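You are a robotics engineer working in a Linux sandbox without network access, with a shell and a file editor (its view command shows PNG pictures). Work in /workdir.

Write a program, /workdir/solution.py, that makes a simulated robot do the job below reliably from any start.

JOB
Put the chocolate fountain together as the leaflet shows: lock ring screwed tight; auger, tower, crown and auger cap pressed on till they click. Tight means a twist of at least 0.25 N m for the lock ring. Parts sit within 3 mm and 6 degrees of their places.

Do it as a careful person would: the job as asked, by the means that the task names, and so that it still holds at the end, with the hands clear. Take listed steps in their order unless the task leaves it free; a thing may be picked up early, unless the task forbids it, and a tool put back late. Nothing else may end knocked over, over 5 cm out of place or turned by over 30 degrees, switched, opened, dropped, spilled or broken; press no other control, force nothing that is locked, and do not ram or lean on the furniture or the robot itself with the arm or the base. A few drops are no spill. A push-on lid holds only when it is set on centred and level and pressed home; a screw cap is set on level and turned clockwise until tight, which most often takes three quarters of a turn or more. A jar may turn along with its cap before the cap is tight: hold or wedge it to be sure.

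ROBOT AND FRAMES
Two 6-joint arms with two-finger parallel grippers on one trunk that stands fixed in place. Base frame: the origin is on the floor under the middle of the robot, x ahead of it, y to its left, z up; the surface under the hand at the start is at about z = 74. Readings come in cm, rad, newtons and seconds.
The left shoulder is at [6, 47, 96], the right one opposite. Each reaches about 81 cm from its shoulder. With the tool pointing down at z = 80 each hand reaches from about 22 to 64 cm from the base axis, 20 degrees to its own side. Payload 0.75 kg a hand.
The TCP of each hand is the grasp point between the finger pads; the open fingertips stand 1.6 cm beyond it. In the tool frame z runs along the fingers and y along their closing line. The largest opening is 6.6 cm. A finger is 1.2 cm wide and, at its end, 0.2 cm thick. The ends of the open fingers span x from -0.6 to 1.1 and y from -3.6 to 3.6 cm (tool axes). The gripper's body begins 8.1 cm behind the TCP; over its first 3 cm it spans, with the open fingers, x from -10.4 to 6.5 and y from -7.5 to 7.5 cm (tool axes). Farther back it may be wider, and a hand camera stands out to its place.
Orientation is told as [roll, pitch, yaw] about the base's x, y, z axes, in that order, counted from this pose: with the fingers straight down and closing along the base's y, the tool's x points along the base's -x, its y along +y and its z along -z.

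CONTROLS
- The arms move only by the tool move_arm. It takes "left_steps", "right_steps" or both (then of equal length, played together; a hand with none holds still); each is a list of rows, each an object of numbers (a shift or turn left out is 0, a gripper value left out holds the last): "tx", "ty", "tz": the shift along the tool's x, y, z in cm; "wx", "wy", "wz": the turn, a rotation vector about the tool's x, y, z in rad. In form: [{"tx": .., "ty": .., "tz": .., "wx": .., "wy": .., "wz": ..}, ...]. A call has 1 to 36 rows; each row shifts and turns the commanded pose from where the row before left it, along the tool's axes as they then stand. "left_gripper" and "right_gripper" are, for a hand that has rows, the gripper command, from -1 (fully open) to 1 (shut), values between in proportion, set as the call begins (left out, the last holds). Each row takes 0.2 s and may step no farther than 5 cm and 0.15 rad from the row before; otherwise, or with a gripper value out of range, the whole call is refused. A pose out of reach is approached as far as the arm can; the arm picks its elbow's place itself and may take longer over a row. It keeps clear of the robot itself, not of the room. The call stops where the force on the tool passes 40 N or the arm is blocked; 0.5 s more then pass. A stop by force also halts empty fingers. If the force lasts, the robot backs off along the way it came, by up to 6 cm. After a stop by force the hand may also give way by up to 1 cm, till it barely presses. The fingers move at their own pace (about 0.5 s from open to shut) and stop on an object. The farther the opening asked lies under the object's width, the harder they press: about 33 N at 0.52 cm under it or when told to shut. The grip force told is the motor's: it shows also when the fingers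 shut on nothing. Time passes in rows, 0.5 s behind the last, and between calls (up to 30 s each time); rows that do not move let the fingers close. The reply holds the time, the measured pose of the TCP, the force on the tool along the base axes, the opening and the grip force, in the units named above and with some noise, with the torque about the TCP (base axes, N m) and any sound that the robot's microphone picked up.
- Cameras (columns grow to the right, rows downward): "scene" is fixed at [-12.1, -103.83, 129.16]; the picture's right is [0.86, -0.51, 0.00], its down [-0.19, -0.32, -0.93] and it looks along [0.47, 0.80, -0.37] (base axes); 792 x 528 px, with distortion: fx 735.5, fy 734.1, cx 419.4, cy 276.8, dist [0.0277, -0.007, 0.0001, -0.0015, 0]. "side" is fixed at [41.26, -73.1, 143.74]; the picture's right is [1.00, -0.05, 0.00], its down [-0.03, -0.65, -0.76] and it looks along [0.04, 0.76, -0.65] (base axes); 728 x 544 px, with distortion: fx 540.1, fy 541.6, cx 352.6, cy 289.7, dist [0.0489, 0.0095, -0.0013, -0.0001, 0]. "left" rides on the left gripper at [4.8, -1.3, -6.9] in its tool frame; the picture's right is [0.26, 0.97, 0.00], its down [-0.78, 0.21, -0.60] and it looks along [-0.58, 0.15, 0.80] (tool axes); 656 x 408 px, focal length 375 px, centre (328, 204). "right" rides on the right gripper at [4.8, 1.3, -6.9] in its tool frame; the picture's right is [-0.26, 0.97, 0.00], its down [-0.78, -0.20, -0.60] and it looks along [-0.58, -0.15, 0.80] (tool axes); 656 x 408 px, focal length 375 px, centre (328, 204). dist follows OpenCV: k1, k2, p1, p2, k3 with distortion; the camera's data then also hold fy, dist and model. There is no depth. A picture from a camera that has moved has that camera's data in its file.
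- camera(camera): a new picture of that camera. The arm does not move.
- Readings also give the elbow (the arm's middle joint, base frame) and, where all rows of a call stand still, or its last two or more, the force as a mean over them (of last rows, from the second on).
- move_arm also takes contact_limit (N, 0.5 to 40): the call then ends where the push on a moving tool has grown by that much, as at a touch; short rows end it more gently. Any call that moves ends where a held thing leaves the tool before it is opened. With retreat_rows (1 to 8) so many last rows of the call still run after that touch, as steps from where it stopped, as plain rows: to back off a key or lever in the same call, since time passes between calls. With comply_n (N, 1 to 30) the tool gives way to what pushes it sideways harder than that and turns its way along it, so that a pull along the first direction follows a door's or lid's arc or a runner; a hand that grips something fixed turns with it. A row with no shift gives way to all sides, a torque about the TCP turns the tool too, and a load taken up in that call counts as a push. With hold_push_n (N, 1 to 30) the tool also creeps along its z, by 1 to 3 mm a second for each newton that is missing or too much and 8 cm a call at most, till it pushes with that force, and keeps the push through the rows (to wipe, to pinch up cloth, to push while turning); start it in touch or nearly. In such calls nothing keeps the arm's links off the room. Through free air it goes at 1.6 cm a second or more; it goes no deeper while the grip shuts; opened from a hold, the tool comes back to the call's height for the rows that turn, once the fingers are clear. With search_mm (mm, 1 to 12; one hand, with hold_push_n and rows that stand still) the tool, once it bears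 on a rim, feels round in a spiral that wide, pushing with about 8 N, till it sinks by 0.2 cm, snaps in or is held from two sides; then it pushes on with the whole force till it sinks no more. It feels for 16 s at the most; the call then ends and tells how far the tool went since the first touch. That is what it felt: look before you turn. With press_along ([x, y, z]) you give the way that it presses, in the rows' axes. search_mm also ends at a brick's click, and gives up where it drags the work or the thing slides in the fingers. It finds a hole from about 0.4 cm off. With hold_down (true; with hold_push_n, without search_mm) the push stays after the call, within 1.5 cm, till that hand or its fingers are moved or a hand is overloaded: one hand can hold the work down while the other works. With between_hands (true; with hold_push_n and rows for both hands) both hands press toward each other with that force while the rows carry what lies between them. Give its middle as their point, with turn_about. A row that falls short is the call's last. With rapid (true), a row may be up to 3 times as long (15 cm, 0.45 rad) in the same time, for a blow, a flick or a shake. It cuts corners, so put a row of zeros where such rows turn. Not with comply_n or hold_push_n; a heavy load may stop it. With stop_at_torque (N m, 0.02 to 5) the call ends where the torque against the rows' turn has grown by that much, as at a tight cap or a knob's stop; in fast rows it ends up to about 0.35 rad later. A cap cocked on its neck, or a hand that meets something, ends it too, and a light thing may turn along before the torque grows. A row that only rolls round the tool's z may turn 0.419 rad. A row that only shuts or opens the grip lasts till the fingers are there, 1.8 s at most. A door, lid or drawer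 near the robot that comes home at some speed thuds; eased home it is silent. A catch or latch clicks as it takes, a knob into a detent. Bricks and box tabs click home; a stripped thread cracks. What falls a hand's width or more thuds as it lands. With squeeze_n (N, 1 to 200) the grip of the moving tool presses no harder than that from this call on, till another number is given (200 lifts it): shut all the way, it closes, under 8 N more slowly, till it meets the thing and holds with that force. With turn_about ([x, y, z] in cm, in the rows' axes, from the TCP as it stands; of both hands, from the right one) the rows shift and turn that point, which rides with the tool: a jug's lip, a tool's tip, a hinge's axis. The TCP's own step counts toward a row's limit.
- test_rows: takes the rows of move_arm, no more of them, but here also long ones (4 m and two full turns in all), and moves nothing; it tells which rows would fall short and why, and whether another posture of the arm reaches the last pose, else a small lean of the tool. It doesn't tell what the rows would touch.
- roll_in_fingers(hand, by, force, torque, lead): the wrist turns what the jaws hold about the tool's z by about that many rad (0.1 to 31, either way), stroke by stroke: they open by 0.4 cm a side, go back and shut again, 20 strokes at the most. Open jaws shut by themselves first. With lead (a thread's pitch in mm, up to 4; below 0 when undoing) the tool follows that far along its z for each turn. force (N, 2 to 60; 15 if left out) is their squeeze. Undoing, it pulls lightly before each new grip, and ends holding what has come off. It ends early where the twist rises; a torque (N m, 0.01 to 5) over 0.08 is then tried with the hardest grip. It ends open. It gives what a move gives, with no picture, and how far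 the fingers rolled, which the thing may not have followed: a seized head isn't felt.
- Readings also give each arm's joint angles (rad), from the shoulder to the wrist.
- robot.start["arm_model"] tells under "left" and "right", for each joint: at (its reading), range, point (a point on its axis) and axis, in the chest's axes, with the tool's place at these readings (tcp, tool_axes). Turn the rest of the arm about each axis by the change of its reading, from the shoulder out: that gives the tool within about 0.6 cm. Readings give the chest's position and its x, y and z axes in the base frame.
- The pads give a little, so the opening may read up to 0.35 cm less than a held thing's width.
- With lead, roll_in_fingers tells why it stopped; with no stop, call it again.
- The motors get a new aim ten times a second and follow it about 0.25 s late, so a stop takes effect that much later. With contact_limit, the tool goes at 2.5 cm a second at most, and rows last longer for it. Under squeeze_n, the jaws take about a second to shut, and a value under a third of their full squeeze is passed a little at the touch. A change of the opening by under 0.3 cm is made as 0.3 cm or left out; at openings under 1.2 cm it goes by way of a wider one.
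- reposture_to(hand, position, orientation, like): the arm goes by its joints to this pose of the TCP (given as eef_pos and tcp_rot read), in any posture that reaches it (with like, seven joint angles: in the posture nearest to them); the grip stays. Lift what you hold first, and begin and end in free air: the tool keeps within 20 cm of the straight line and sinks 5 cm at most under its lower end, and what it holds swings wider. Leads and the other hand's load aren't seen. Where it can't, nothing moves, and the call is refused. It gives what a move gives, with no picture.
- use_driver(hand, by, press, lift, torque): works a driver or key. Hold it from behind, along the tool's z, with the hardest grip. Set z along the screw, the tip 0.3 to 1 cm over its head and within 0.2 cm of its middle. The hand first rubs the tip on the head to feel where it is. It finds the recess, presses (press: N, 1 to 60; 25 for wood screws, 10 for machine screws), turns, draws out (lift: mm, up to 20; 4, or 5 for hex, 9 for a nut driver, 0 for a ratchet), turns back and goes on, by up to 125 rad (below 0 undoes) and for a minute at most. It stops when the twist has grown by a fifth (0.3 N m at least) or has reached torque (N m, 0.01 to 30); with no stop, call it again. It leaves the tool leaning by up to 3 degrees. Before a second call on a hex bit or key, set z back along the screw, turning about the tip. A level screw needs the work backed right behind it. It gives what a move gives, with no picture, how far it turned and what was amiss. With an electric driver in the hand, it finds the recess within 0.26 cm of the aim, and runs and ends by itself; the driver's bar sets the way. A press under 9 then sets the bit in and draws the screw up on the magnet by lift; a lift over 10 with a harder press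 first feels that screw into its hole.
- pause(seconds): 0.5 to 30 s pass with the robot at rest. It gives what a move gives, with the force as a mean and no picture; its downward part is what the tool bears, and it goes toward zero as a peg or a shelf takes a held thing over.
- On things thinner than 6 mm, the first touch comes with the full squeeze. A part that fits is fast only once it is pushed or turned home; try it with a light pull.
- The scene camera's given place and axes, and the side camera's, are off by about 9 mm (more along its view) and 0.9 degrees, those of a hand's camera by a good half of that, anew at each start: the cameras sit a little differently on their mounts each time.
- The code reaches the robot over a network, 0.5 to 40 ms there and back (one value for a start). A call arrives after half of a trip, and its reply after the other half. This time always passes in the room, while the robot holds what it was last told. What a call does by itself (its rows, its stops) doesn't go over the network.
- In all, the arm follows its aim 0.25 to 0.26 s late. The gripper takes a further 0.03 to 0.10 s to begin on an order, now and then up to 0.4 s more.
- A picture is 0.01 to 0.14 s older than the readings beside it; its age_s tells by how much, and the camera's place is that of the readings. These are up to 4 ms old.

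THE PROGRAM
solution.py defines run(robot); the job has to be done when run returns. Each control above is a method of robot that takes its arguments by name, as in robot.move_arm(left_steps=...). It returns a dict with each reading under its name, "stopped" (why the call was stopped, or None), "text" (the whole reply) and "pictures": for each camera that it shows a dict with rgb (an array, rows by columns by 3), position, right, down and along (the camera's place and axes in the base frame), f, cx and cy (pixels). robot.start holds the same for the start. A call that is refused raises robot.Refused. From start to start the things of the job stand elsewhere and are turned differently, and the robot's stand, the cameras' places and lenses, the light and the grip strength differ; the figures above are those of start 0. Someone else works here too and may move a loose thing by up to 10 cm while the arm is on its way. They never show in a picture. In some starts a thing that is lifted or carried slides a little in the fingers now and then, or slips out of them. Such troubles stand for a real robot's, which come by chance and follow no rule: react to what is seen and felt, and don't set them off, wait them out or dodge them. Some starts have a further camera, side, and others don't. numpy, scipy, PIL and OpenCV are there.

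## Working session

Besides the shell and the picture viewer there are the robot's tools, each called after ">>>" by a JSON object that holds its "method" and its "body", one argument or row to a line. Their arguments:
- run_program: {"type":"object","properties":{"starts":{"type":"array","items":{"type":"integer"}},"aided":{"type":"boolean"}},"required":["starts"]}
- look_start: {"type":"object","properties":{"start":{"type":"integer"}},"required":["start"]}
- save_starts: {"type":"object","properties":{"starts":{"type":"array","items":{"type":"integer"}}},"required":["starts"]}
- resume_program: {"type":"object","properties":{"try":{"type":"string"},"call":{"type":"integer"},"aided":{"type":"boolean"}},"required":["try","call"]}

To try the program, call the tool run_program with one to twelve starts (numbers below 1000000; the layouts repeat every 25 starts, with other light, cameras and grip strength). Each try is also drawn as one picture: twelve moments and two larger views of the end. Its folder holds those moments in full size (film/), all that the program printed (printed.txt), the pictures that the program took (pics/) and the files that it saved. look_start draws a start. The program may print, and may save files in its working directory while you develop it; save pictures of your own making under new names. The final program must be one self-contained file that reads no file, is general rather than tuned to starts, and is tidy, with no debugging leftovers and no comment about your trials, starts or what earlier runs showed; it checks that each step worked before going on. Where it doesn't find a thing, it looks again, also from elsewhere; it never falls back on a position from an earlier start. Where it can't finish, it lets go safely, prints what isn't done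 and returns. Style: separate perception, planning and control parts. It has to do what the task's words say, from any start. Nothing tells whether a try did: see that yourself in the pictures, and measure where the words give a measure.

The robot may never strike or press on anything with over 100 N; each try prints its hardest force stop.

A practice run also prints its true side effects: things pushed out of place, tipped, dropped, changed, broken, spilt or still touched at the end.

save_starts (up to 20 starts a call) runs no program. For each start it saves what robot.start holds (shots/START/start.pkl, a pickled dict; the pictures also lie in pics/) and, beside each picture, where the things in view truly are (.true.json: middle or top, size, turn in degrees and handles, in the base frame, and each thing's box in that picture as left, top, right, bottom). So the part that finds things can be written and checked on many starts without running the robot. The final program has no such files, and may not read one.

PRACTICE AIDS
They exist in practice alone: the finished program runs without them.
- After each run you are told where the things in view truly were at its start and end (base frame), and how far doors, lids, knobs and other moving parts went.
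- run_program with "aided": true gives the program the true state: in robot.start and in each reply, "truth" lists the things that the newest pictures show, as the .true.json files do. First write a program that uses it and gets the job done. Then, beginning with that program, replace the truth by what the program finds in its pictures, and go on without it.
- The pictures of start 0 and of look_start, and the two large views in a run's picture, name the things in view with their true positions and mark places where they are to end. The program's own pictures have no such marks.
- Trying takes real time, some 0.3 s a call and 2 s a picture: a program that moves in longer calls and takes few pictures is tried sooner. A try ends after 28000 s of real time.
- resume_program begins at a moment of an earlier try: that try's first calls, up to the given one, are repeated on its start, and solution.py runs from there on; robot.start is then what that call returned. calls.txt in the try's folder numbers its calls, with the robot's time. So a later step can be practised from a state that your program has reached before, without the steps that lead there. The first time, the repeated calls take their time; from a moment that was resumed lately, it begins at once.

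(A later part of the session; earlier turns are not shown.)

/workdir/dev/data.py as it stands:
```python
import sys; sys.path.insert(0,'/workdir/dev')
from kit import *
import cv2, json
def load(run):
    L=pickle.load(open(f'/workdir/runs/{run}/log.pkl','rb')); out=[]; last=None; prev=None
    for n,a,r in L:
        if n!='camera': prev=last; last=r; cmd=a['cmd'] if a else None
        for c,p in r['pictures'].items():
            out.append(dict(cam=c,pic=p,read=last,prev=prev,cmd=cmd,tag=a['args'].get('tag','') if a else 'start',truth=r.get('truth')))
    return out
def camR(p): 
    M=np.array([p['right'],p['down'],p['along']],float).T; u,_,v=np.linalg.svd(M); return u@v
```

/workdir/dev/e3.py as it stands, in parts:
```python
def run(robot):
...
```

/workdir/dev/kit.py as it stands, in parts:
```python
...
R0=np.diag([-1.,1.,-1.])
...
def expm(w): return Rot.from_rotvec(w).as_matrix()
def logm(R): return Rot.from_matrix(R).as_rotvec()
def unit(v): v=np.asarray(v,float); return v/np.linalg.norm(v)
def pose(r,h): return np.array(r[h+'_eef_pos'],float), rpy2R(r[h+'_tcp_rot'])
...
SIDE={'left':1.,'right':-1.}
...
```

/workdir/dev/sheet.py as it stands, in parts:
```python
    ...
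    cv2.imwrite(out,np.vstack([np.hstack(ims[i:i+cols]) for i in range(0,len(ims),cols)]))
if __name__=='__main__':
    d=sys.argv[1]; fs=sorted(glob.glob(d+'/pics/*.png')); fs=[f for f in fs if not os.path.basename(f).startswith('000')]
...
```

View /workdir/dev/v.png

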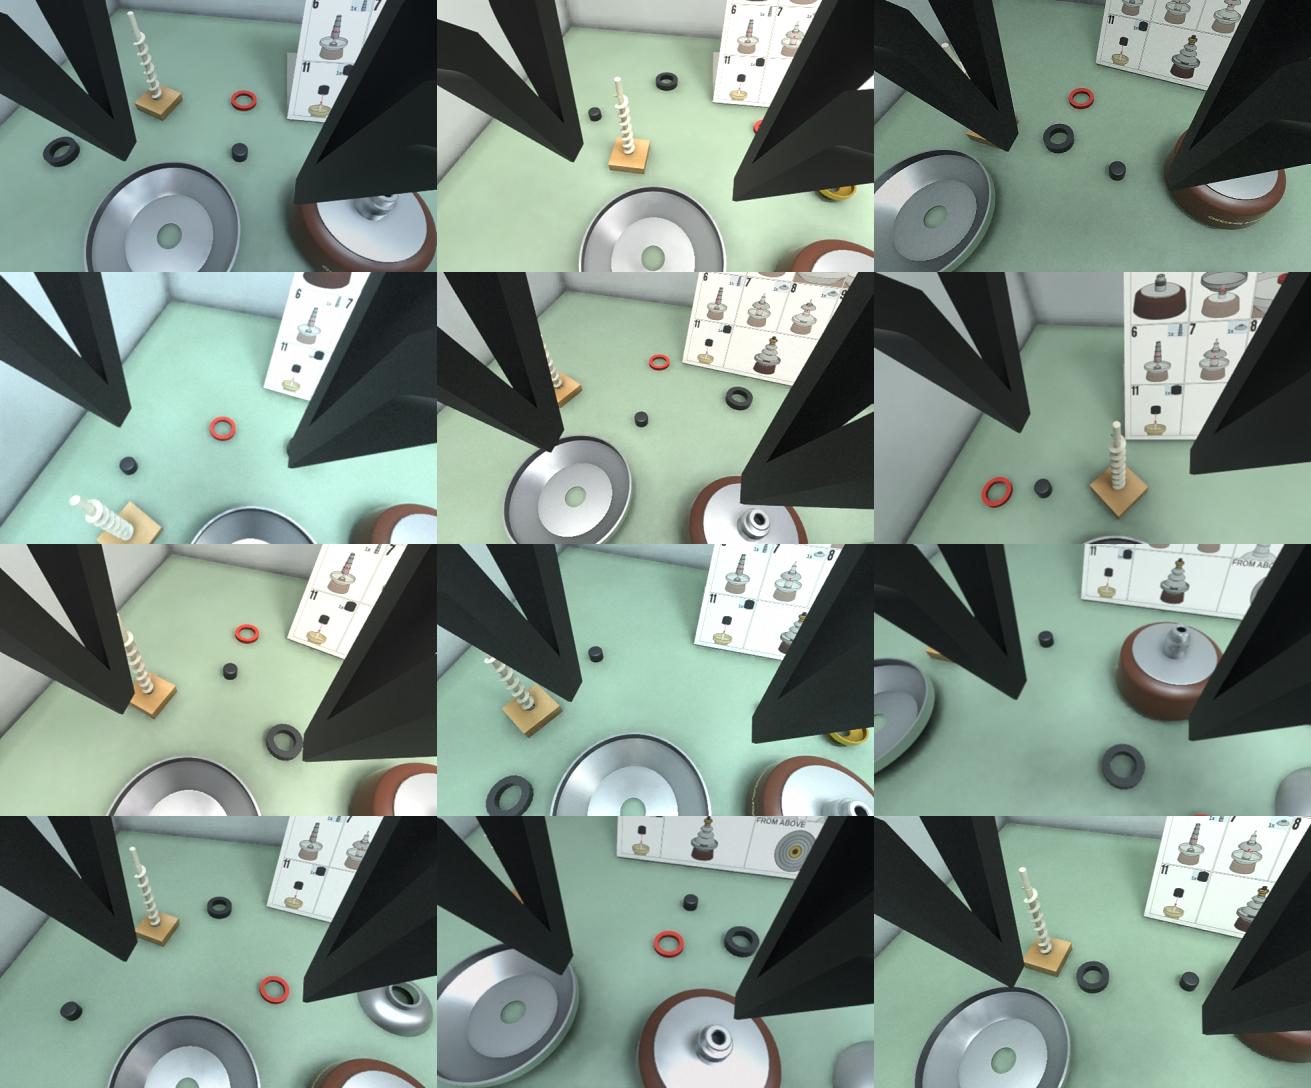

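```bash
cd /workdir && cat > dev/fingerfit.py <<'E'
from data import *
from scipy.optimize import least_squares
NOM={'left':(np.array([4.8,-1.3,-6.9]),None),'right':(np.array([4.8,1.3,-6.9]),None)}
def nominal(h):
    s=SIDE[h]; al=unit([-.577,.1528*s,.8023]); ri=unit([.256*s,.9667,0]); ri=unit(ri-al*(ri@al))
    return np.array([4.8,-1.3*s,-6.9]),np.array([ri,np.cross(al,ri),al]).T
def proj(P,h,m):
    c,M=nominal(h); X=(P-c-m[:3])@(expm(m[3:])@M); return X[:,:2]/X[:,2:]*375.1+[327.5,203.5]
# g: tipminus(x,y,z) tipplus(x,y,z) Aend(x,y) Bstart(x,y) Bend(x,y)
def segs(g):
    tm,tp=g[0:3],g[3:6]; A=np.r_[g[6:8],-3.5]; b0=np.r_[g[8:10],1.5]; b1=np.r_[g[10:12],-2.5]; a0=np.r_[g[12:14],1.5]
    return [(A,a0),(tm,tp),(b0,b1)]
def place(P,side,w): return P*[1,side,1]+[0,side*w/2,0]
if __name__=='__main__':
    obs=[(1,6.61,2,(188,241),(0,133)),(1,6.61,1,(188,241),(204,212)),(1,6.61,0,(204,212),(160,0)),
    (1,3.29,2,(246,256),(0,104)),(1,3.29,1,(246,256),(260,226)),(1,3.29,0,(260,226),(233,0)),(1,0,2,(304,271),(90,122)),
    (-1,6.61,2,(443,305),(655,284)),(-1,6.61,1,(443,305),(445,270)),(-1,6.61,0,(445,270),(583,0)),
    (-1,3.29,2,(375,288),(610,235)),(-1,3.29,1,(375,288),(380,256)),(-1,3.29,0,(380,256),(472,0)),(-1,0,2,(311,271),(445,203))]
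    g0=np.array([-.6,0,1.6,.6,0,1.6,-2,0,.6,.2,2,1,-.6,0])
    def res(x):
        r=[]
        for sd,w,k,*pts in obs:
            a,b=proj(place(np.array(segs(x[6:])[k]),sd,w),'left',x[:6]); n=unit([b[1]-a[1],a[0]-b[0]])
            r+=[(np.array([655-u,407-v])-a)@n for u,v in pts]
        return np.r_[r,x[:3]/.5,x[3:6]/.01,(x[6:]-g0)/np.r_[[.02]*6,1,.3,.2,.2,1,1,.2,.2]]
    s=least_squares(res,np.r_[np.zeros(6),g0]); print(s.x[:6].round(3),s.x[6:].round(2)); print(s.fun[:28].round(1))
    G=s.x[6:].copy()
    pics=[]
    for st in range(15):
        d=pickle.load(open(f'/workdir/shots/{st}/start.pkl','rb'))
        for h in SIDE: pics.append(((st,h),d[h+'_width'],d['pictures'][h]['rgb']))
    for st in(0,2,25):
        for d in load(f'005_start{st}'):
            if d['tag']=='finger' and d['read'][d['cam']+'_width']>1: pics.append(((st,d['cam']),d['read'][d['cam']+'_width'],d['pic']['rgb']))
    keys=sorted({p[0] for p in pics}); M={k:np.zeros(6) for k in keys}
    gray=[cv2.GaussianBlur(np.sqrt(p[2].mean(2).astype(np.float32)+5),(0,0),1) for p in pics]
    def samples(g,sd,w):
        out=[]
        for k,(a,b) in enumerate(segs(g)):
            u=np.linspace(.15,.85,8) if k==1 else np.linspace(.03,.97,25)
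            out.append(place(a+u[:,None]*(b-a),sd,w))
        return out
    def match(i,reach):
        key,w,_=pics[i]; out=[]
        for sd in(1,-1):
            mid=proj(place(np.array([[0.1,.3,0.]]),sd,w),key[1],M[key])[0]
            for k,P in enumerate(samples(G,sd,w)):
                uv=proj(P,key[1],M[key]); t=unit(uv[-1]-uv[0]); n=np.array([t[1],-t[0]]); n*=np.sign(n@(uv.mean(0)-mid))
                o=np.arange(-reach-1,reach+2,1.); xy=(uv[:,None]+o[None,:,None]*n).astype(np.float32)
                pr=cv2.remap(gray[i],xy[...,0],xy[...,1],cv2.INTER_LINEAR,borderMode=cv2.BORDER_REPLICATE)
                S=pr[:,2:]-pr[:,:-2]; S2=S*np.exp(-.5*(o[1:-1]/reach*1.3)**2)*(pr[:,:-2]<9.5); j=S2[:,1:-1].argmax(1)+1; r=np.arange(len(j))
                a,b,c=S[r,j-1],S[r,j],S[r,j+1]; d=o[1:-1][j]+np.clip(.5*(a-c)/(a-2*b+c-1e-9),-1,1)
                ok=(b>1.2)&(uv>5).all(1)&(uv<[650,402]).all(1)
                out.append((sd,k,ok,uv+d[:,None]*n,n))
        return out
    def r1(i,mt,g,m):
        key,w,_=pics[i]; S={sd:samples(g,sd,w) for sd in(1,-1)}
        return np.concatenate([((proj(S[sd][k],key[1],m)-t)@n)[ok] for sd,k,ok,t,n in mt])
    for reach in(50,40,25,12,6,4,4):
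        MT=[match(i,reach) for i in range(len(pics))]
        for key in keys:
            ids=[i for i in range(len(pics)) if pics[i][0]==key]
            M[key]=least_squares(lambda m:np.r_[np.concatenate([r1(i,MT[i],G,m) for i in ids]),m[:3]/.5,m[3:]/.01],M[key],loss='soft_l1',f_scale=.5).x
    for it in range(2):
        MT=[match(i,4) for i in range(len(pics))]
        def res(x):
            g=x[:14]; m=x[14:].reshape(-1,6)
            return np.r_[np.concatenate([r1(i,MT[i],g,m[keys.index(pics[i][0])]) for i in range(len(pics))]),(m/[.3,.3,.3,.006,.006,.006]).ravel()*.7,(g-g0)/1.,(g[2]-g[5])/.01]
        x=np.r_[G,np.concatenate([M[k] for k in keys])]
        for _ in range(4):
            r=res(x); J=np.array([(res(x+1e-5*e)-r)/1e-5 for e in np.eye(len(x))]).T; w=1/(1+(r/.6)**2); w[-(len(x)+1):]=1
            x=x-np.linalg.solve(J.T@(J*w[:,None]),J.T@(w*r))
        G=x[:14]; M=dict(zip(keys,x[14:].reshape(-1,6))); print('rms',np.median(np.abs(r)),(np.abs(r)>1.5).mean(),G.round(3))
    for k in keys: print(k,M[k][:3].round(2),np.degrees(M[k][3:]).round(2))
    A=np.array(list(M.values())); print(A.mean(0),A.std(0))
    pickle.dump((G,M),open('/workdir/dev/fingers.pkl','wb'))
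E
cd dev && time python3 fingerfit.py
```

```text
[-0.296 -0.402 -0.028 -0.007 -0.    -0.018] [-0.6   0.01  1.6   0.6   0.03  1.6  -2.33  0.55  0.56  0.11  1.41  1.9
 -0.42  0.02]
[ 0.6 -2.5  0.5 -0.8 -0.6 -0.2  0.5 -0.7  0.6  0.1  0.   0.1  1.4  2.2
  1.   1.   0.6 -0.5 -0.8 -0.3  0.  -1.7  1.9  0.3  0.4  0.3 -0.   1.3]
rms 0.10756022329457224 0.014108740536820371 [-0.445 -0.009  1.356  1.625  0.012  1.359 -1.875  0.482  0.824  0.143
  1.633  1.879 -0.058 -0.024]
rms 0.09348810578466815 0.017942796233789304 [-0.634 -0.006  1.357  0.404 -0.017  1.359 -1.879  0.485  0.837  0.145
  1.643  1.887 -0.048 -0.026]
(0, 'left') [-0.01 -0.31 -0.31] [-0.08  0.36 -0.33]
(0, 'right') [-0.7  -0.21  1.13] [-0.24 -0.1   0.05]
(1, 'left') [ 0.39 -0.19 -0.86] [-0.39  0.18 -0.07]
(1, 'right') [-0.27 -0.02 -0.78] [ 0.11 -0.53  0.63]
(2, 'left') [ 0.66 -0.32 -0.54] [-0.23  0.21 -0.15]
(2, 'right') [ 0.58  0.16 -0.51] [0.01 0.01 0.14]
(3, 'left') [ 0.24 -0.51 -0.11] [ 0.03 -0.19  0.2 ]
(3, 'right') [-0.12  0.42  0.34] [-0.34 -0.2  -0.05]
(4, 'left') [-0.51  0.12  2.59] [0.22 0.05 0.16]
(4, 'right') [-0.07  0.18  0.19] [-0.05  0.47 -0.38]
(5, 'left') [ 0.26  0.35 -0.36] [-0.67  0.42 -0.28]
(5, 'right') [-0.5  -0.31 -0.43] [ 0.53 -0.19  0.55]
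(6, 'left') [-0.46 -0.07  0.03] [-0.14 -0.17 -0.41]
(6, 'right') [ 0.17 -0.32 -0.45] [0.42 0.16 0.4 ]
(7, 'left') [0.12 0.27 0.26] [-0.34 -0.09  0.65]
(7, 'right') [ 0.53  0.06 -0.31] [ 0.07  0.46 -0.25]
(8, 'left') [ 0.39  0.41 -0.09] [0.12 0.07 0.23]
(8, 'right') [-0.55 -0.49  0.91] [ 0.24 -0.05  0.64]
(9, 'left') [ 0.41 -0.16  0.39] [-0.06  0.13  0.37]
(9, 'right') [-0.76 -0.16  0.39] [0.9  0.29 0.72]
(10, 'left') [ 0.04 -0.18 -0.05] [ 0.38 -0.2  -0.29]
(10, 'right') [ 0.3   0.41 -0.64] [-0.22 -0.03 -0.12]
(11, 'left') [-0.42  0.54  0.31] [-1.01 -0.21 -0.16]
(11, 'right') [-0.36 -0.38  0.71] [ 0.11 -0.32  0.26]
(12, 'left') [0.18 0.14 0.11] [-0.24  0.39 -0.04]
(12, 'right') [ 0.04 -0.05  0.57] [0.23 0.21 0.57]
(13, 'left') [-0.   -0.07 -0.42] [ 0.28 -0.88  0.04]
(13, 'right') [ 0.52  1.04 -0.89] [ 0.    0.32 -0.22]
(14, 'left') [ 0.44 -0.14 -0.94] [-0.02  0.01  0.16]
(14, 'right') [-0.12 -0.17  0.04] [-0.15  0.14  0.23]
(25, 'left') [ 0.26  0.54 -0.12] [-0.32 -0.22 -0.39]
(25, 'right') [-0.72 -0.09  0.05] [ 0.4  -0.36 -0.27]
[-1.85696809e-03  1.61958084e-02  5.82691043e-03 -2.39413468e-04
  6.09183534e-05  1.40598516e-03] [0.40985924 0.34267661 0.68902586 0.00622952 0.0052153  0.00597681]
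real	0m42.381s
user	0m42.277s
sys	0m0.324s
```

```bash
cd /workdir && cat > dev/vis.py <<'E'
from data import *
TABLE=74.0
UP=np.array([0,0,1.])
def dome(r0,z0,r1,n=7,bulge=0.45):
    u=np.linspace(0,1,n+1)[1:-1]; return [(r0+(r1-r0)*a, z0*(1-a*(1-bulge)-bulge*a*a),0) for a in u]
def tier(R,rc,ri,H,zc):
    return [(ri,zc-.2,1),(ri,H,1),(rc,H,1),(rc,zc,1)]+dome(rc,zc,R)+[(R,0,1),(R-.3,0,0)]
# clockwise (r,z,sharp): outward normal is to the left of travel
PROFILES={
 'base':[(0,8.7,0),(.48,8.7,0),(.48,9.85,1),(.62,10,1),(.92,10,1),(1.03,9.88,1),(1.03,8.8,1),(1.4,8.7,1),(1.4,7.4,0),(1.4,6,1),(5.2,6,1),(5.2,5.8,1),(6.2,5.5,0),(6.9,4.9,0),(7.15,4.2,0),(7.5,.4,1),(7.3,0,0),(0,0,0)],
 'basin':[(1.55,0,1),(1.55,.3,1),(5.3,.3,1),(8.5,2.6,1),(8.5,4,1),(8.8,4,1),(8.8,2.5,1),(5.5,0,1)],
 'seal':[(1.55,0,1),(1.55,.8,1),(2.3,.8,1),(2.3,0,1)],
 'lock':[(1.45,0,1),(1.45,1.4,1),(2.45,1.4,1),(2.45,0,1)],
 'cap':[(0,1.8,0),(1.0,1.8,0),(1.18,1.72,0),(1.25,1.55,0),(1.25,0,1),(0,0,0)],
 'large':tier(6.8,2.45,2.15,3.5,2.5),'medium':tier(5.35,2.1,1.8,3.1,2.1),'small':tier(4.0,1.8,1.5,2.7,1.7),
 'crown':[(1.35,0,1),(1.35,1,0),(1.05,1,1),(1.05,1.2,1),(2.45,1.9,1),(2.45,2.6,1),(2.7,2.6,1),(2.7,1.8,1),(1.7,1.0,1),(1.7,0,1)],
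 'tower':[(1.1,0,1),(1.1,13.5,1),(1.35,13.5,1),(1.35,11,1),(1.7,11,1),(1.7,8,1),(2.05,8,1),(2.05,4.6,1),(2.45,4.6,1),(2.45,0,1)],
}
NAMES={'fountain base':'base','fountain basin':'basin','sealing ring':'seal','large tier':'large','medium tier':'medium','small tier':'small','lock ring':'lock','fountain tower':'tower','fountain crown':'crown','auger cap':'cap','auger':'auger','auger block':'block'}
def axes(a):
    x=unit(np.cross([0,1.,0] if abs(a[1])<.9 else [1.,0,0],a)); return np.array([x,np.cross(a,x),a]).T
def contour(prof,c,spacing):
    """c camera in part frame -> rows (i0,i1,u,phi,kind)"""
    V=prof[:,:2]; W=np.roll(V,-1,0); D=W-V; Ln=np.linalg.norm(D,axis=1); N=np.c_[-D[:,1],D[:,0]]/Ln[:,None]
    rho=np.hypot(c[0],c[1]); p0=np.arctan2(c[1],c[0]); out=[]
    for i,(r,z,sharp) in enumerate(prof):
        j=(i+1)%len(V)
        if r>0:
            ph=np.linspace(0,2*np.pi,max(12,int(2*np.pi*r/spacing)),endpoint=False)
            fa,fb=[(N[k,0]*(rho*np.cos(ph)-r)+N[k,1]*(c[2]-z))>0 for k in(i-1,i)]
            convex=D[i-1,0]*D[i,1]-D[i-1,1]*D[i,0]<0
            keep=((fa!=fb)&convex)|((fa&fb)&bool(sharp))
            out+=[(i,i,0,p0+a,0 if s else 1) for a,s in zip(ph[keep],(fa!=fb)[keep])]
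        if N[i,0]>.05:
            cs=(N[i,0]*r-N[i,1]*(c[2]-z))/(N[i,0]*rho)
            if abs(cs)<1:
                n=max(1,int(Ln[i]/spacing))
                out+=[(i,j,(k+.5)/n,p0+sg*np.arccos(cs),0) for k in range(n) for sg in(1,-1)]
    return np.array(out).reshape(-1,5)
def points(prof,C):
    i,j=C[:,0].astype(int),C[:,1].astype(int); u=C[:,2:3]; rz=prof[i,:2]*(1-u)+prof[j,:2]*u; d=prof[j,:2]-prof[i,:2]
    cs,sn=np.cos(C[:,3]),np.sin(C[:,3]); P=np.c_[rz[:,0]*cs,rz[:,0]*sn,rz[:,1]]
    T=np.where((i==j)[:,None],np.c_[-sn,cs,0*cs],np.c_[d[:,0]*cs,d[:,0]*sn,d[:,1]])
    return P,T/np.linalg.norm(T,axis=1,keepdims=True)
def blocked(prof,P,c,eps=.12):
    """rays P->c in part frame"""
    d=c-P; Ln=np.linalg.norm(d,axis=1); d=d/Ln[:,None]
    V=prof[:,:2]; D=np.roll(V,-1,0)-V; nr,nz=-D[:,1],D[:,0]; k=nr*V[:,0]+nz*V[:,1]
    e=k-nz*P[:,2:]; f=-nz*d[:,2:]
    A=nr**2*(d[:,:2]**2).sum(1)[:,None]-f*f; B=nr**2*(d[:,:2]*P[:,:2]).sum(1)[:,None]-e*f; Cc=nr**2*(P[:,:2]**2).sum(1)[:,None]-e*e
    disc=B*B-A*Cc; disc=np.where(nr==0,0,disc); hit=np.zeros(len(P),bool); sq=np.sqrt(np.maximum(disc,0)); A=np.where(abs(A)<1e-12,1e-12,A)
    for sg in(1,-1):
        t=(-B+sg*sq)/A; r=np.hypot(P[:,:1]+t*d[:,:1],P[:,1:2]+t*d[:,1:2]); z=P[:,2:]+t*d[:,2:]
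        u=((r-V[:,0])*D[:,0]+(z-V[:,1])*D[:,1])/(D**2).sum(1)
        hit|=((disc>=0)&(t>eps)&(t<Ln[:,None])&(u>=0)&(u<=1)&(abs(nr*r+nz*z-k)<1e-4)).any(1)
    return hit
def features(rgb):
    a=np.log(rgb.astype(np.float32)+25)
    Y=cv2.GaussianBlur(a.mean(2),(0,0),.8); c1=cv2.GaussianBlur(a[...,1]-a[...,0],(0,0),1.1); c2=cv2.GaussianBlur(a[...,1]-a[...,2],(0,0),1.1)
    return np.dstack([Y,2*c1,2*c2])
def project(pic,c,R,P):
    X=(P-c)@R; z=np.maximum(X[:,2:],.1); x=X[:,:2]/z
    if 'dist' in pic:
        k1,k2,p1,p2,k3=pic['dist']; r2=np.minimum((x*x).sum(1),2); a,b=x.T; g=1+r2*(k1+r2*(k2+r2*k3))
        x=np.c_[a*g+2*p1*a*b+p2*(r2+2*a*a),b*g+p1*(r2+2*b*b)+2*p2*a*b]
    return x*[pic['f'],pic.get('fy',pic['f'])]+[pic['cx']-.5,pic['cy']-.5]
FG=dict(tm=np.array([-.1,0,1.36]),tp=np.array([.865,0,1.36]),A=np.array([-1.879,.485,-3.5]),b0=np.array([.865,.2,1.36]),b1=np.array([1.643,1.887,-2.5]))
from fingerfit import nominal
def finger_mask(h,m,w,margin=5):
    c,M=nominal(h); c=c+m[:3]; M=expm(m[3:])@M; mask=np.zeros((408,656),np.uint8)
    g=FG; P=np.array([g['tm'],g['tp'],g['b0'],g['tm']+(g['A']-g['tm'])*1.4,g['b0']+(g['b1']-g['b0'])*1.6,[2.8,.7,-5],[3.4,.8,-4.3],[3.4,2.3,-4.3]])
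    for sd in(1,-1):
        uv=project(dict(f=375.1,cx=328,cy=204),c,M,P[:6]*[1,sd,1]+[0,sd*w/2,0]); cv2.fillConvexPoly(mask,cv2.convexHull(np.round(uv).astype(np.int32)),1)
    return cv2.dilate(mask,np.ones((2*margin+1,)*2,np.uint8))>0
def visible_contour(name,world,profs,pic,c,R,mask,px=5):
    o,A=world[name]; cl=(c-o)@A; prof=profs[name]; dist=np.linalg.norm(cl)
    uv=project(pic,c,R,o[None]); H,W=pic['rgb'].shape[:2]
    if (o-c)@R[:,2]<1: return None
    C=contour(prof,cl,px*dist/pic['f'])
    P,T=points(prof,C); Pw=P@A.T+o; uv=project(pic,c,R,Pw)
    ok=(uv>3).all(1)&(uv<[W-4,H-4]).all(1)&((Pw-c)@R[:,2]>1)
    if mask is not None: ok[ok]=~mask[uv[ok,1].astype(int),uv[ok,0].astype(int)]
    C,P,T,Pw,uv=[a[ok] for a in(C,P,T,Pw,uv)]
    if len(C)<5: return None
    ok=np.ones(len(C),bool)
    for n,(o2,A2) in world.items():
        ok&=~blocked(profs[n],(Pw-o2)@A2,(c-o2)@A2,.15 if n==name else .05)
    C,P,T,Pw,uv=[a[ok] for a in(C,P,T,Pw,uv)]
    if len(C)<5: return None
    t=project(pic,c,R,Pw+.01*T@A.T)-uv; n=np.c_[t[:,1],-t[:,0]]/np.linalg.norm(t,axis=1,keepdims=True)
    return C,Pw,uv,n
def search(F,uv,n,reach,sigma):
    o=np.arange(-reach-2,reach+3,1.); t=np.c_[-n[:,1],n[:,0]]; pr=0
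    for s in(-1.5,0,1.5):
        xy=(uv[:,None]+s*t[:,None]+o[None,:,None]*n[:,None]).astype(np.float32)
        pr=pr+cv2.remap(F,xy[...,0],xy[...,1],cv2.INTER_LINEAR,borderMode=cv2.BORDER_REPLICATE)/3
    S=np.linalg.norm(pr[:,2:]-pr[:,:-2],axis=2); a,b,c=S[:,:-2],S[:,1:-1],S[:,2:]; o=o[2:-2]
    score=np.minimum(b,.15+.1*b)*((b>=a)&(b>=c))*np.exp(-.5*(o/sigma)**2); j=score.argmax(1); r=np.arange(len(j))
    a,b,c=a[r,j],b[r,j],c[r,j]
    return o[j]+np.clip(.5*(a-c)/(a-2*b+c-1e-9),-.6,.6),b*(score[r,j]>0)
def grad(pic,c,R,Pw,n):
    u=project(pic,c,R,Pw); return np.array([((project(pic,c,R,Pw+.001*e)-u)*n).sum(1)/.001 for e in np.eye(3)]).T
def truth_world(truth):
    w={}
    for t in truth:
        n=NAMES.get(t['name'])
        if n in PROFILES:
            a=UP
            if t['tilt']>3:
                y,ti=np.radians([t['yaw'],t['tilt']]); a=np.array([np.cos(y)*np.sin(ti),np.sin(y)*np.sin(ti),np.cos(ti)])
            o=np.array(t['centre'])-a*t['size'][2]/2
            if t['tilt']<=3 and t['foot_top_z'][0]<74.1: o[2]=74
            w[n]=(o,axes(a))
    return w
def draw(pic,items,scale=1):
    im=cv2.resize(np.ascontiguousarray(pic['rgb'][...,::-1]),None,fx=scale,fy=scale,interpolation=cv2.INTER_CUBIC)
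    for uv,col in items:
        for u,v in uv: cv2.circle(im,(int(round((u+.5)*scale-.5)),int(round((v+.5)*scale-.5))),1 if scale>1 else 0,col,-1)
    return im
def fit_camera(pic,F,c,R,world,profs,mask,coarse=True):
    if coarse:
        cs=[visible_contour(n,world,profs,pic,c,R,mask,8) for n in world]; cs=[x for x in cs if x]
        if not cs: return c,R,None,0
        Pw=np.vstack([x[1] for x in cs]); nn=np.vstack([x[3] for x in cs])
        Fs=cv2.GaussianBlur(F,(0,0),2); gx=cv2.Sobel(Fs,-1,1,0)/8; gy=cv2.Sobel(Fs,-1,0,1)/8
        if mask is not None: gx[mask]=0; gy[mask]=0
        best=(-1,)
        for rz in np.radians([-3,0,3]):
          for rx in np.radians(np.arange(-8,8.1,.6)):
            for ry in np.radians(np.arange(-6,6.1,.6)):
                R2=R@expm([rx,ry,rz]); uv=project(pic,c,R2,Pw).astype(np.float32)[None]
                a=cv2.remap(gx,uv[...,0],uv[...,1],0)[0]*nn[:,:1]+cv2.remap(gy,uv[...,0],uv[...,1],0)[0]*nn[:,1:]
                s=np.minimum(np.linalg.norm(a,axis=1),.04).sum()
                if s>best[0]: best=(s,R2)
        R=best[1]
    for reach,sig in((14,8),(10,6),(8,4),(5,3),(4,2),(3,1.5),(3,1.5))[0 if coarse else 3:]:
        cs=[visible_contour(n,world,profs,pic,c,R,mask) for n in world]; cs=[x for x in cs if x]
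        if not cs: return c,R,None,0
        Pw,uv,n=[np.vstack([x[k] for x in cs]) for k in(1,2,3)]
        d,s=search(F,uv,n,reach,sig); g=grad(pic,c,R,Pw,n); J=-np.c_[g,np.cross(Pw-c,g)]; x=np.zeros(6)
        for _ in range(5):
            w=np.minimum(s/.1,1)*(s>.03)/(1+((J@x-d)/(sig/2.5))**2); Hh=J.T@(J*w[:,None])
            x=np.linalg.solve(Hh+np.diag([1]*3+[300]*3),J.T@(w*d))
        c=c+x[:3]; R=expm(x[3:])@R
    return c,R,Hh,((abs(d)<1)&(s>.04)).mean()
E
cat > dev/t1.py <<'E'
from vis import *
G,M=pickle.load(open('fingers.pkl','rb'))
profs={k:np.array(v,float) for k,v in PROFILES.items()}
world=truth_world(load('005_start0')[0]['truth'])
D=[d for d in load('004_start0') if d['tag']!='start']; ims=[]; out=[]
for i,d in enumerate(D):
    h=d['cam']; m=M[0,h]; p,Rt=pose(d['read'],h); c,R=nominal(h); c=p+Rt@(c+m[:3]); R=Rt@expm(m[3:])@R
    mask=finger_mask(h,m,6.61); c2,R2,H,q=fit_camera(d['pic'],features(d['pic']['rgb']),c,R,world,profs,mask)
    print(i,d['tag'],(c2-c).round(2),np.degrees(logm(R2@R.T)).round(1),round(q,2)); out.append((c2,R2))
    cs=[visible_contour(n,world,profs,d['pic'],c2,R2,mask) for n in world]
    ims.append(draw(d['pic'],[(x[2],(0,255,255)) for x in cs if x],2)[::-1,::-1][:,300:1000])
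cv2.imwrite('v.png',cv2.resize(np.vstack([np.hstack([ims[j] for j in r]) for r in((1,5,17),(22,24,27))]),None,fx=.75,fy=.75,interpolation=cv2.INTER_AREA))
E
cd dev && time python3 t1.py
```

```text
0 hub [ 0.35 -0.21 -0.39] [ 0.6  0.2 -0.4] 0.53
1 hub [ 0.03 -0.23 -0.17] [ 1.   0.3 -1.2] 0.42
2 hub [-0.14 -0.29 -0.35] [ 1.2 -0.9 -2.1] 0.46
3 hub [ 0.41 -0.17 -0.73] [ 0.4 -0.2  0.1] 0.43
4 basin [-0.17 -0.03 -0.34] [ 2.1 -1.4 -0.9] 0.77
5 basin [ 0.12  0.07 -0.36] [ 1.5 -0.7 -1.4] 0.67
6 basin [ 0.09 -0.15 -0.28] [ 0.8 -0.4 -1.7] 0.6
7 lock [-0.03  0.14 -0.23] [ 1.   0.5 -2.6] 0.58
8 lock [ 0.07  0.04 -0.24] [ 1.1  0.4 -3.3] 0.72
9 auger [0. 0. 0.] [0. 0. 0.] 0
10 auger [-3.17  4.4   3.38] [-17.1  16.3   6. ] 0.03
11 auger [0. 0. 0.] [0. 0. 0.] 0
12 auger [ 0.49 -2.46  2.29] [7.3 1.5 0.5] 0.82
13 cap [-0.01 -0.29  0.07] [ 2.4 -0.3 -0.8] 0.74
14 cap [-0.03 -0.15 -0.23] [ 1.5 -0.4 -1.5] 0.69
15 seal [-0.13 -0.53 -0.13] [ 2.  -0.2  0.2] 0.65
16 large [ 0.2  -0.14  0.04] [-2.3  0.8 -0.5] 0.74
17 large [ 0.38 -0.15 -0.07] [-1.8  1.6 -0.3] 0.5
18 large [ 0.22 -0.2  -0.41] [-2.   0.8 -0.4] 0.55
19 small [ 0.33 -0.28  0.06] [-1.2  1.6  0.5] 0.72
20 small [ 0.51 -0.11 -0.35] [-0.9  2.2 -0.3] 0.49
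21 tower [-1.39  0.88 -0.66] [-4.9 -2.6 -0.9] 0.57
22 tower [-0.01  0.32 -0.26] [-0.  2. -1.] 0.36
23 tower [-0.86  0.02 -0.46] [-0.3  0.6 -1.5] 0.55
24 medium [0.54 0.37 0.22] [-2.1  3.5 -3.6] 0.63
25 medium [ 0.03  0.01 -0.06] [ 0.6  3.2 -1.7] 0.4
26 crown [ 0.11 -0.25 -0.12] [-0.8  1.3  1.3] 0.74
27 crown [ 0.29  0.06 -0.43] [-0.6  0.9 -0.2] 0.48
real	0m7.197s
user	0m6.530s
sys	0m0.406s
```

View /workdir/dev/v.png

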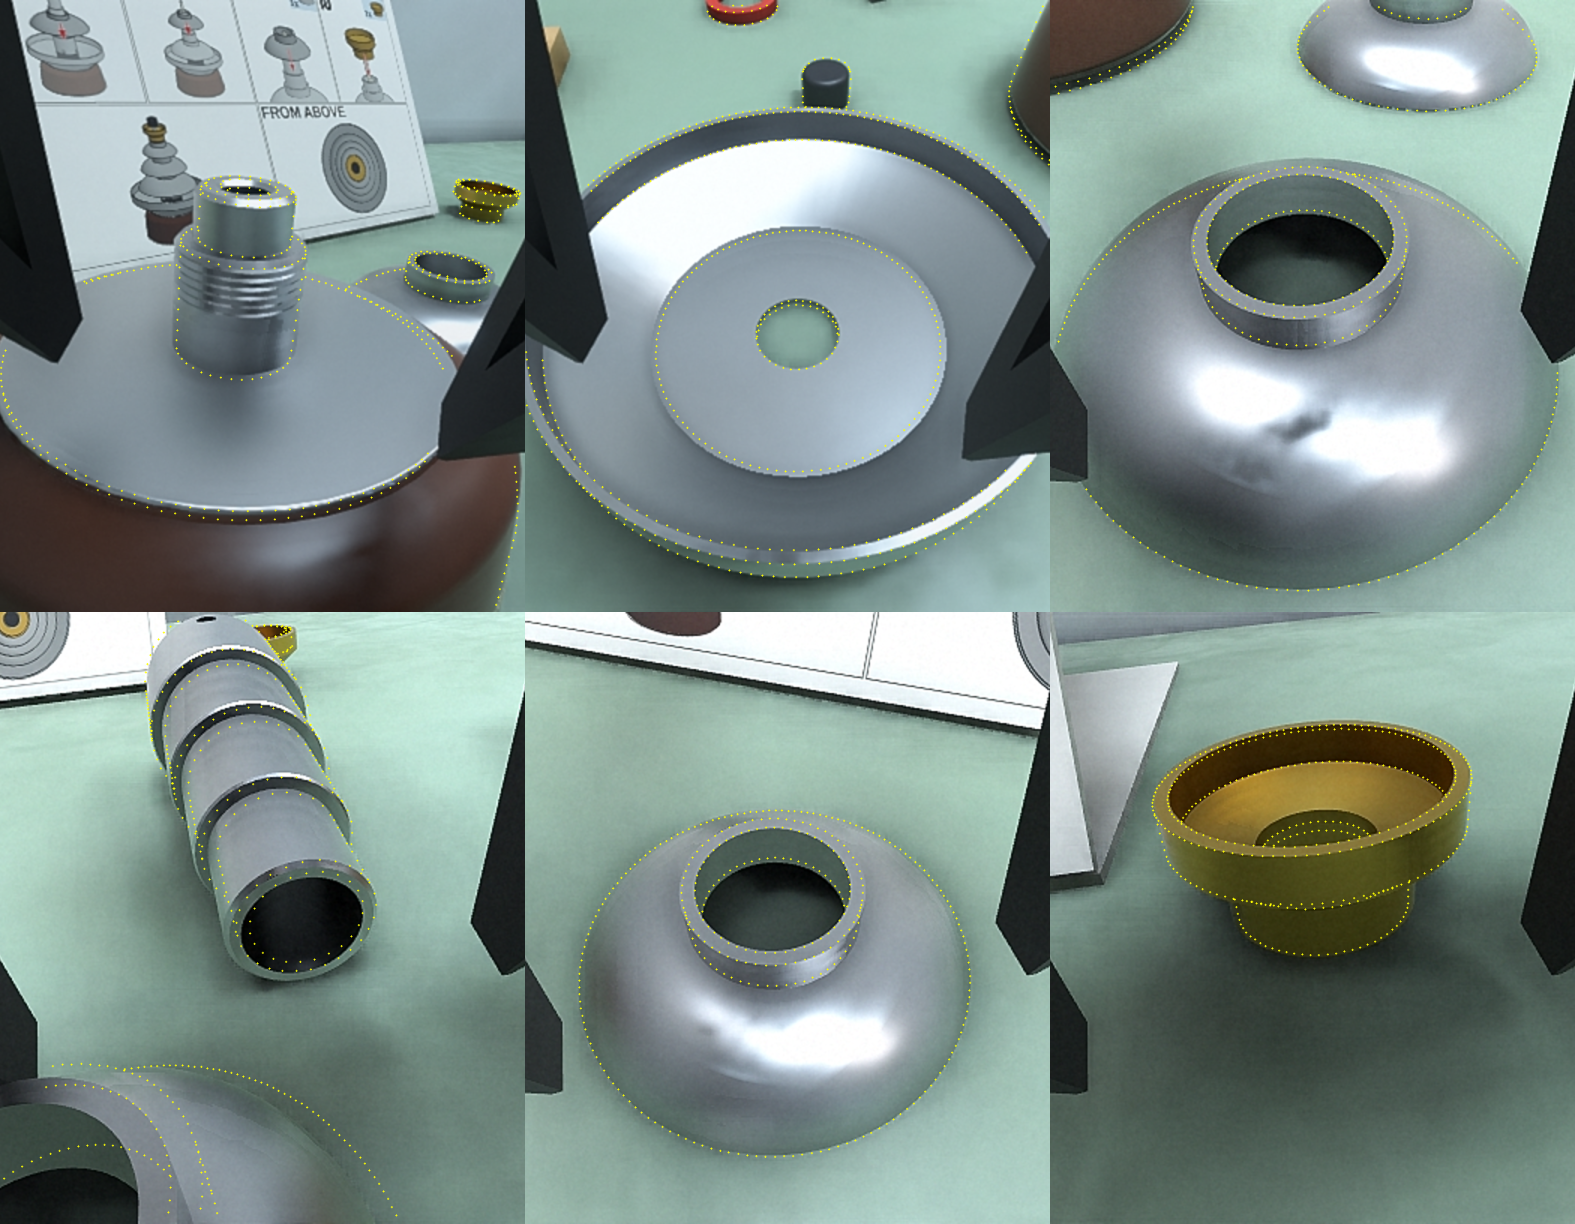

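```bash
cd /workdir && cat > dev/bundle.py <<'E'
from vis import *
import scipy.sparse as sp
from scipy.sparse.linalg import spsolve
G,M=pickle.load(open('fingers.pkl','rb'))
P0=dict(PROFILES)
P0['tower']=[(1.05,0,1),(1.05,13.5,1),(1.28,13.5,1),(1.4,13.35,1),(1.4,11,1),(1.65,11,1),(1.75,10.85,1),(1.75,8,1),(2.0,8,1),(2.1,7.85,1),(2.1,4.6,1),(2.35,4.6,1),(2.45,4.45,1),(2.45,0,1)]
P0['basin']=[(1.55,0,1),(1.55,.3,1),(5.45,.3,1),(8.5,2.6,1),(8.5,4,1),(8.8,4,1),(8.8,2.5,1),(5.6,0,1)]
P0['crown']=[(1.42,0,1),(1.42,1,0),(1.05,1,1),(1.05,1.45,1),(2.45,1.9,1),(2.45,2.6,1),(2.7,2.6,1),(2.7,1.8,1),(1.7,1.1,1),(1.7,0,1)]
P0['base']=[(0,8.7,0),(.48,8.7,0),(.48,9.85,1),(.62,10,1),(.92,10,1),(1.03,9.88,1),(1.03,8.8,1),(1.3,8.8,0),(1.42,8.6,0),(1.42,7.4,0),(1.42,6,1),(5.25,6,1),(5.25,5.85,0),(6.2,5.5,0),(6.9,4.9,0),(7.15,4.2,0),(7.5,.4,0),(7.3,0,0),(0,0,0)]
from vis import dome
def tier2(R,rc,ri,H,zc): return [(ri,zc-.2,1),(ri,H,1),(rc,H,1),(rc,zc,1)]+dome(rc,zc,R,5,.6)+[(R,0,1),(R-.3,0,0)]
P0.update(large=tier2(6.8,2.45,2.15,3.5,2.5),medium=tier2(5.35,2.1,1.8,3.1,2.1),small=tier2(4.0,1.78,1.48,2.7,1.7))
P0={k:np.array(v,float) for k,v in P0.items()}; profs={k:v.copy() for k,v in P0.items()}
W0={st:truth_world(load(f'005_start{st}')[0]['truth']) for st in(0,2,25)}; worlds={st:dict(w) for st,w in W0.items()}
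V=[]
for run,st in(('004_start0',0),('005_start0',0),('005_start2',2),('005_start25',25)):
    for i,d in enumerate([d for d in load(run) if d['tag']!='start']):
        if d['cam'] not in SIDE or d['tag'] in('finger','auger'): continue
        h=d['cam']; m=M[st,h]; p,Rt=pose(d['read'],h); c,R=nominal(h); c=p+Rt@(c+m[:3]); R=Rt@expm(m[3:])@R
        d.update(st=st,run=run,i=i,c0=c,R0=R,mask=finger_mask(h,m,d['read'][h+'_width']),F=features(d['pic']['rgb']).astype(np.float16),skip=['small'] if run[2]=='4' and i>=22 else [])
        d['c'],d['R'],H,q=fit_camera(d['pic'],d['F'].astype(np.float32),c,R,worlds[st],profs,d['mask']); d['q']=q
        if q>.25 and np.linalg.norm(d['c']-c)<2.5: V.append(d)
        else: print('drop',run,i,q)
idx={};n=0
for k in profs: idx[k]=n; n+=2*len(profs[k])
for st in worlds:
    for k in profs: idx[st,k]=n; n+=6
for i in range(len(V)): idx[i]=n; n+=6
for it,(reach,sig) in enumerate([(5,3)]*4+[(4,2)]*4+[(3,1.3)]*4):
    H=np.zeros((n,n)); b=np.zeros(n); allr=[]
    def add(cols,J,r,w):
        H[np.ix_(cols,cols)]+=J.T@(J*w[:,None]); b[cols]+=J.T@(w*r)
    def prior(cols,coef,r,s): add(cols,np.array([coef],float),np.array([r]),np.array([1/s**2]))
    for i,d in enumerate(V):
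        F=d['F'].astype(np.float32); w=worlds[d['st']]; d['H']=np.zeros((6,6)); inl=[]
        for k in w:
            x=None if k in d['skip'] else visible_contour(k,w,profs,d['pic'],d['c'],d['R'],d['mask'])
            if not x: continue
            C,Pw,uv,nn=x; e,s=search(F,uv,nn,reach,sig); g=grad(d['pic'],d['c'],d['R'],Pw,nn); o,A=w[k]
            Jp=np.zeros((len(C),2*len(profs[k]))); gl=g@A; gr=gl[:,0]*np.cos(C[:,3])+gl[:,1]*np.sin(C[:,3]); r=np.arange(len(C))
            for col,u in((C[:,0].astype(int),1-C[:,2]),(C[:,1].astype(int),C[:,2])): Jp[r,2*col]+=gr*u; Jp[r,2*col+1]+=gl[:,2]*u
            Jc=-np.c_[g,np.cross(Pw-d['c'],g)]; J=np.c_[Jp,g,np.cross(Pw-o,g),Jc]; wt=np.minimum(s/.1,1)*(s>.03)/(1+(e/(sig/2.5))**2)
            add(np.r_[idx[k]+np.arange(Jp.shape[1]),idx[d['st'],k]+np.arange(6),idx[i]+np.arange(6)],J,e,wt); allr.append(e[s>.05]); d['H']+=Jc.T@(Jc*wt[:,None]); inl.append((abs(e)<1)&(s>.04))
        d['q']=np.concatenate(inl).mean()
        for a in range(3): prior([idx[i]+a],[1],(d['c0']-d['c'])[a],1.); prior([idx[i]+3+a],[1],logm(d['R0']@d['R'].T)[a],.06)
    for k,p in profs.items():
        p0=P0[k]
        for v in range(len(p)):
            v2=(v+1)%len(p)
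            for a in range(2):
                fixed=p0[v,a]==0 or p0[v,a]==p0[:,a].max() and a==1
                prior([idx[k]+2*v+a],[1],p0[v,a]-p[v,a],.002 if fixed else .05)
                if p0[v,a]==p0[v2,a]: prior([idx[k]+2*v+a,idx[k]+2*v2+a],[1,-1],p[v2,a]-p[v,a],.001)
    for st,w in worlds.items():
        for k,(o,A) in w.items():
            o0,A0=W0[st][k]; T=k=='tower'
            for a in range(3): prior([idx[st,k]+a],[1],(o0-o)[a],.03 if T else .001 if a==2 else .008); prior([idx[st,k]+3+a],[1],logm(A0@A.T)[a],.004 if T else 1e-5)
    x=np.linalg.solve(H+1e-9*np.eye(n),b)*1.3
    for k,p in profs.items(): p[:,:2]+=x[idx[k]:idx[k]+2*len(p)].reshape(-1,2); p[P0[k][:,0]==0,0]=0
    for st,w in worlds.items():
        for k,(o,A) in w.items(): y=x[idx[st,k]:][:6]; w[k]=(o+y[:3],expm(y[3:])@A)
    for i,d in enumerate(V): y=x[idx[i]:][:6]; d['c']=d['c']+y[:3]; d['R']=expm(y[3:])@d['R']
    r=np.concatenate(allr); print(it,np.median(abs(r)).round(3),(abs(r)<1).mean().round(3))
for k,p in profs.items(): print(k,[tuple(float(round(a,2)) for a in v[:2]) for v in p])
for st in worlds: print(st,{k:(o-W0[st][k][0]).round(2).tolist() for k,(o,A) in worlds[st].items()},worlds[st]['tower'])
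for d in V: del d['F']
pickle.dump((V,profs,worlds),open('bundle.pkl','wb'))
E
cd dev && time python3 bundle.py
```

```text
0 0.591 0.664
1 0.273 0.816
2 0.242 0.848
3 0.229 0.862
4 0.224 0.881
5 0.208 0.883
6 0.205 0.885
7 0.204 0.886
8 0.203 0.892
9 0.197 0.89
10 0.195 0.89
11 0.194 0.89
base [(0.0, 8.7), (0.52, 8.7), (0.52, 9.89), (0.51, 10.0), (0.99, 10.0), (1.07, 9.86), (1.07, 8.72), (1.44, 8.72), (1.48, 8.59), (1.48, 7.4), (1.48, 6.17), (5.38, 6.17), (5.38, 5.85), (6.45, 5.53), (6.86, 5.07), (6.96, 4.17), (7.4, 0.52), (7.25, -0.0), (0.0, -0.0)]
basin [(1.57, 0.0), (1.57, 0.41), (5.5, 0.41), (8.54, 2.6), (8.53, 4.0), (8.8, 4.0), (8.8, 2.39), (5.52, 0.0)]
seal [(1.6, 0.0), (1.6, 0.8), (2.27, 0.8), (2.27, 0.0)]
lock [(1.53, 0.0), (1.53, 1.4), (2.46, 1.4), (2.46, 0.0)]
cap [(0.0, 1.8), (0.99, 1.8), (1.15, 1.69), (1.21, 1.55), (1.21, 0.0), (0.0, 0.0)]
large [(2.14, 2.17), (2.14, 3.5), (2.51, 3.5), (2.51, 2.37), (3.32, 2.24), (4.19, 1.86), (5.3, 1.66), (6.22, 0.92), (6.81, 0.0), (6.5, 0.0)]
medium [(1.82, 1.76), (1.82, 3.1), (2.19, 3.1), (2.19, 1.97), (2.77, 1.92), (3.41, 1.58), (4.22, 1.38), (4.93, 0.75), (5.36, 0.01), (5.05, 0.0)]
small [(1.5, 1.4), (1.5, 2.7), (1.86, 2.7), (1.86, 1.6), (2.23, 1.54), (2.67, 1.27), (3.26, 1.09), (3.72, 0.6), (4.02, 0.0), (3.77, 0.0)]
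crown [(1.56, 0.0), (1.56, 0.96), (1.14, 0.96), (1.14, 1.32), (2.44, 1.82), (2.44, 2.6), (2.68, 2.6), (2.68, 1.7), (1.8, 1.15), (1.8, -0.0)]
tower [(1.13, 0.0), (1.13, 13.5), (1.14, 13.5), (1.45, 13.42), (1.45, 10.83), (1.73, 10.83), (1.76, 10.8), (1.76, 7.54), (2.05, 7.54), (2.08, 7.52), (2.08, 4.06), (2.4, 4.06), (2.42, 4.03), (2.42, 0.0)]
0 {'base': [-0.02, 0.01, -0.0], 'basin': [0.01, -0.02, -0.0], 'seal': [0.01, -0.01, 0.0], 'large': [0.01, -0.01, 0.0], 'medium': [0.01, 0.02, 0.0], 'small': [-0.01, -0.01, 0.0], 'lock': [-0.0, 0.0, 0.0], 'tower': [0.01, -0.01, -0.09], 'crown': [-0.01, -0.0, -0.0], 'cap': [0.0, 0.02, 0.0]} (array([ 53.02593473, -32.59063003,  76.8138552 ]), array([[-0.10127826, -0.24258733, -0.96482853],
       [ 0.00161036,  0.96977395, -0.24399979],
       [ 0.99485683, -0.02626559, -0.09782637]]))
2 {'base': [0.02, 0.01, -0.0], 'basin': [0.01, -0.01, 0.0], 'seal': [-0.0, 0.0, 0.0], 'large': [0.0, 0.02, 0.0], 'medium': [-0.03, -0.01, 0.0], 'small': [0.01, -0.01, 0.0], 'lock': [-0.0, 0.02, 0.0], 'tower': [-0.01, -0.0, -0.03], 'crown': [0.01, -0.01, -0.0], 'cap': [-0.02, -0.0, -0.0]} (array([ 70.32341469, -43.34757609,  76.87563961]), array([[-1.27996518e-01,  5.79774561e-01, -8.04660394e-01],
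       [-6.07876686e-04,  8.11287912e-01,  5.84646520e-01],
       [ 9.91774431e-01,  7.53218534e-02, -1.03489597e-01]]))
25 {'base': [-0.01, -0.01, -0.0], 'basin': [-0.0, 0.03, 0.0], 'seal': [0.01, -0.01, 0.0], 'large': [0.01, -0.01, 0.0], 'medium': [0.02, 0.01, 0.0], 'small': [-0.01, -0.01, 0.0], 'lock': [-0.01, 0.0, -0.0], 'tower': [0.04, 0.06, -0.06], 'crown': [-0.01, -0.01, -0.0], 'cap': [0.0, 0.01, 0.0]} (array([ 53.05419579, -32.62051716,  76.84433812]), array([[-1.03810254e-01, -2.41975981e-01, -9.64712940e-01],
       [ 9.73825028e-04,  9.69928288e-01, -2.43388921e-01],
       [ 9.94596643e-01, -2.62057273e-02, -1.00452860e-01]]))
real	1m26.140s
user	1m23.146s
sys	0m1.772s
```

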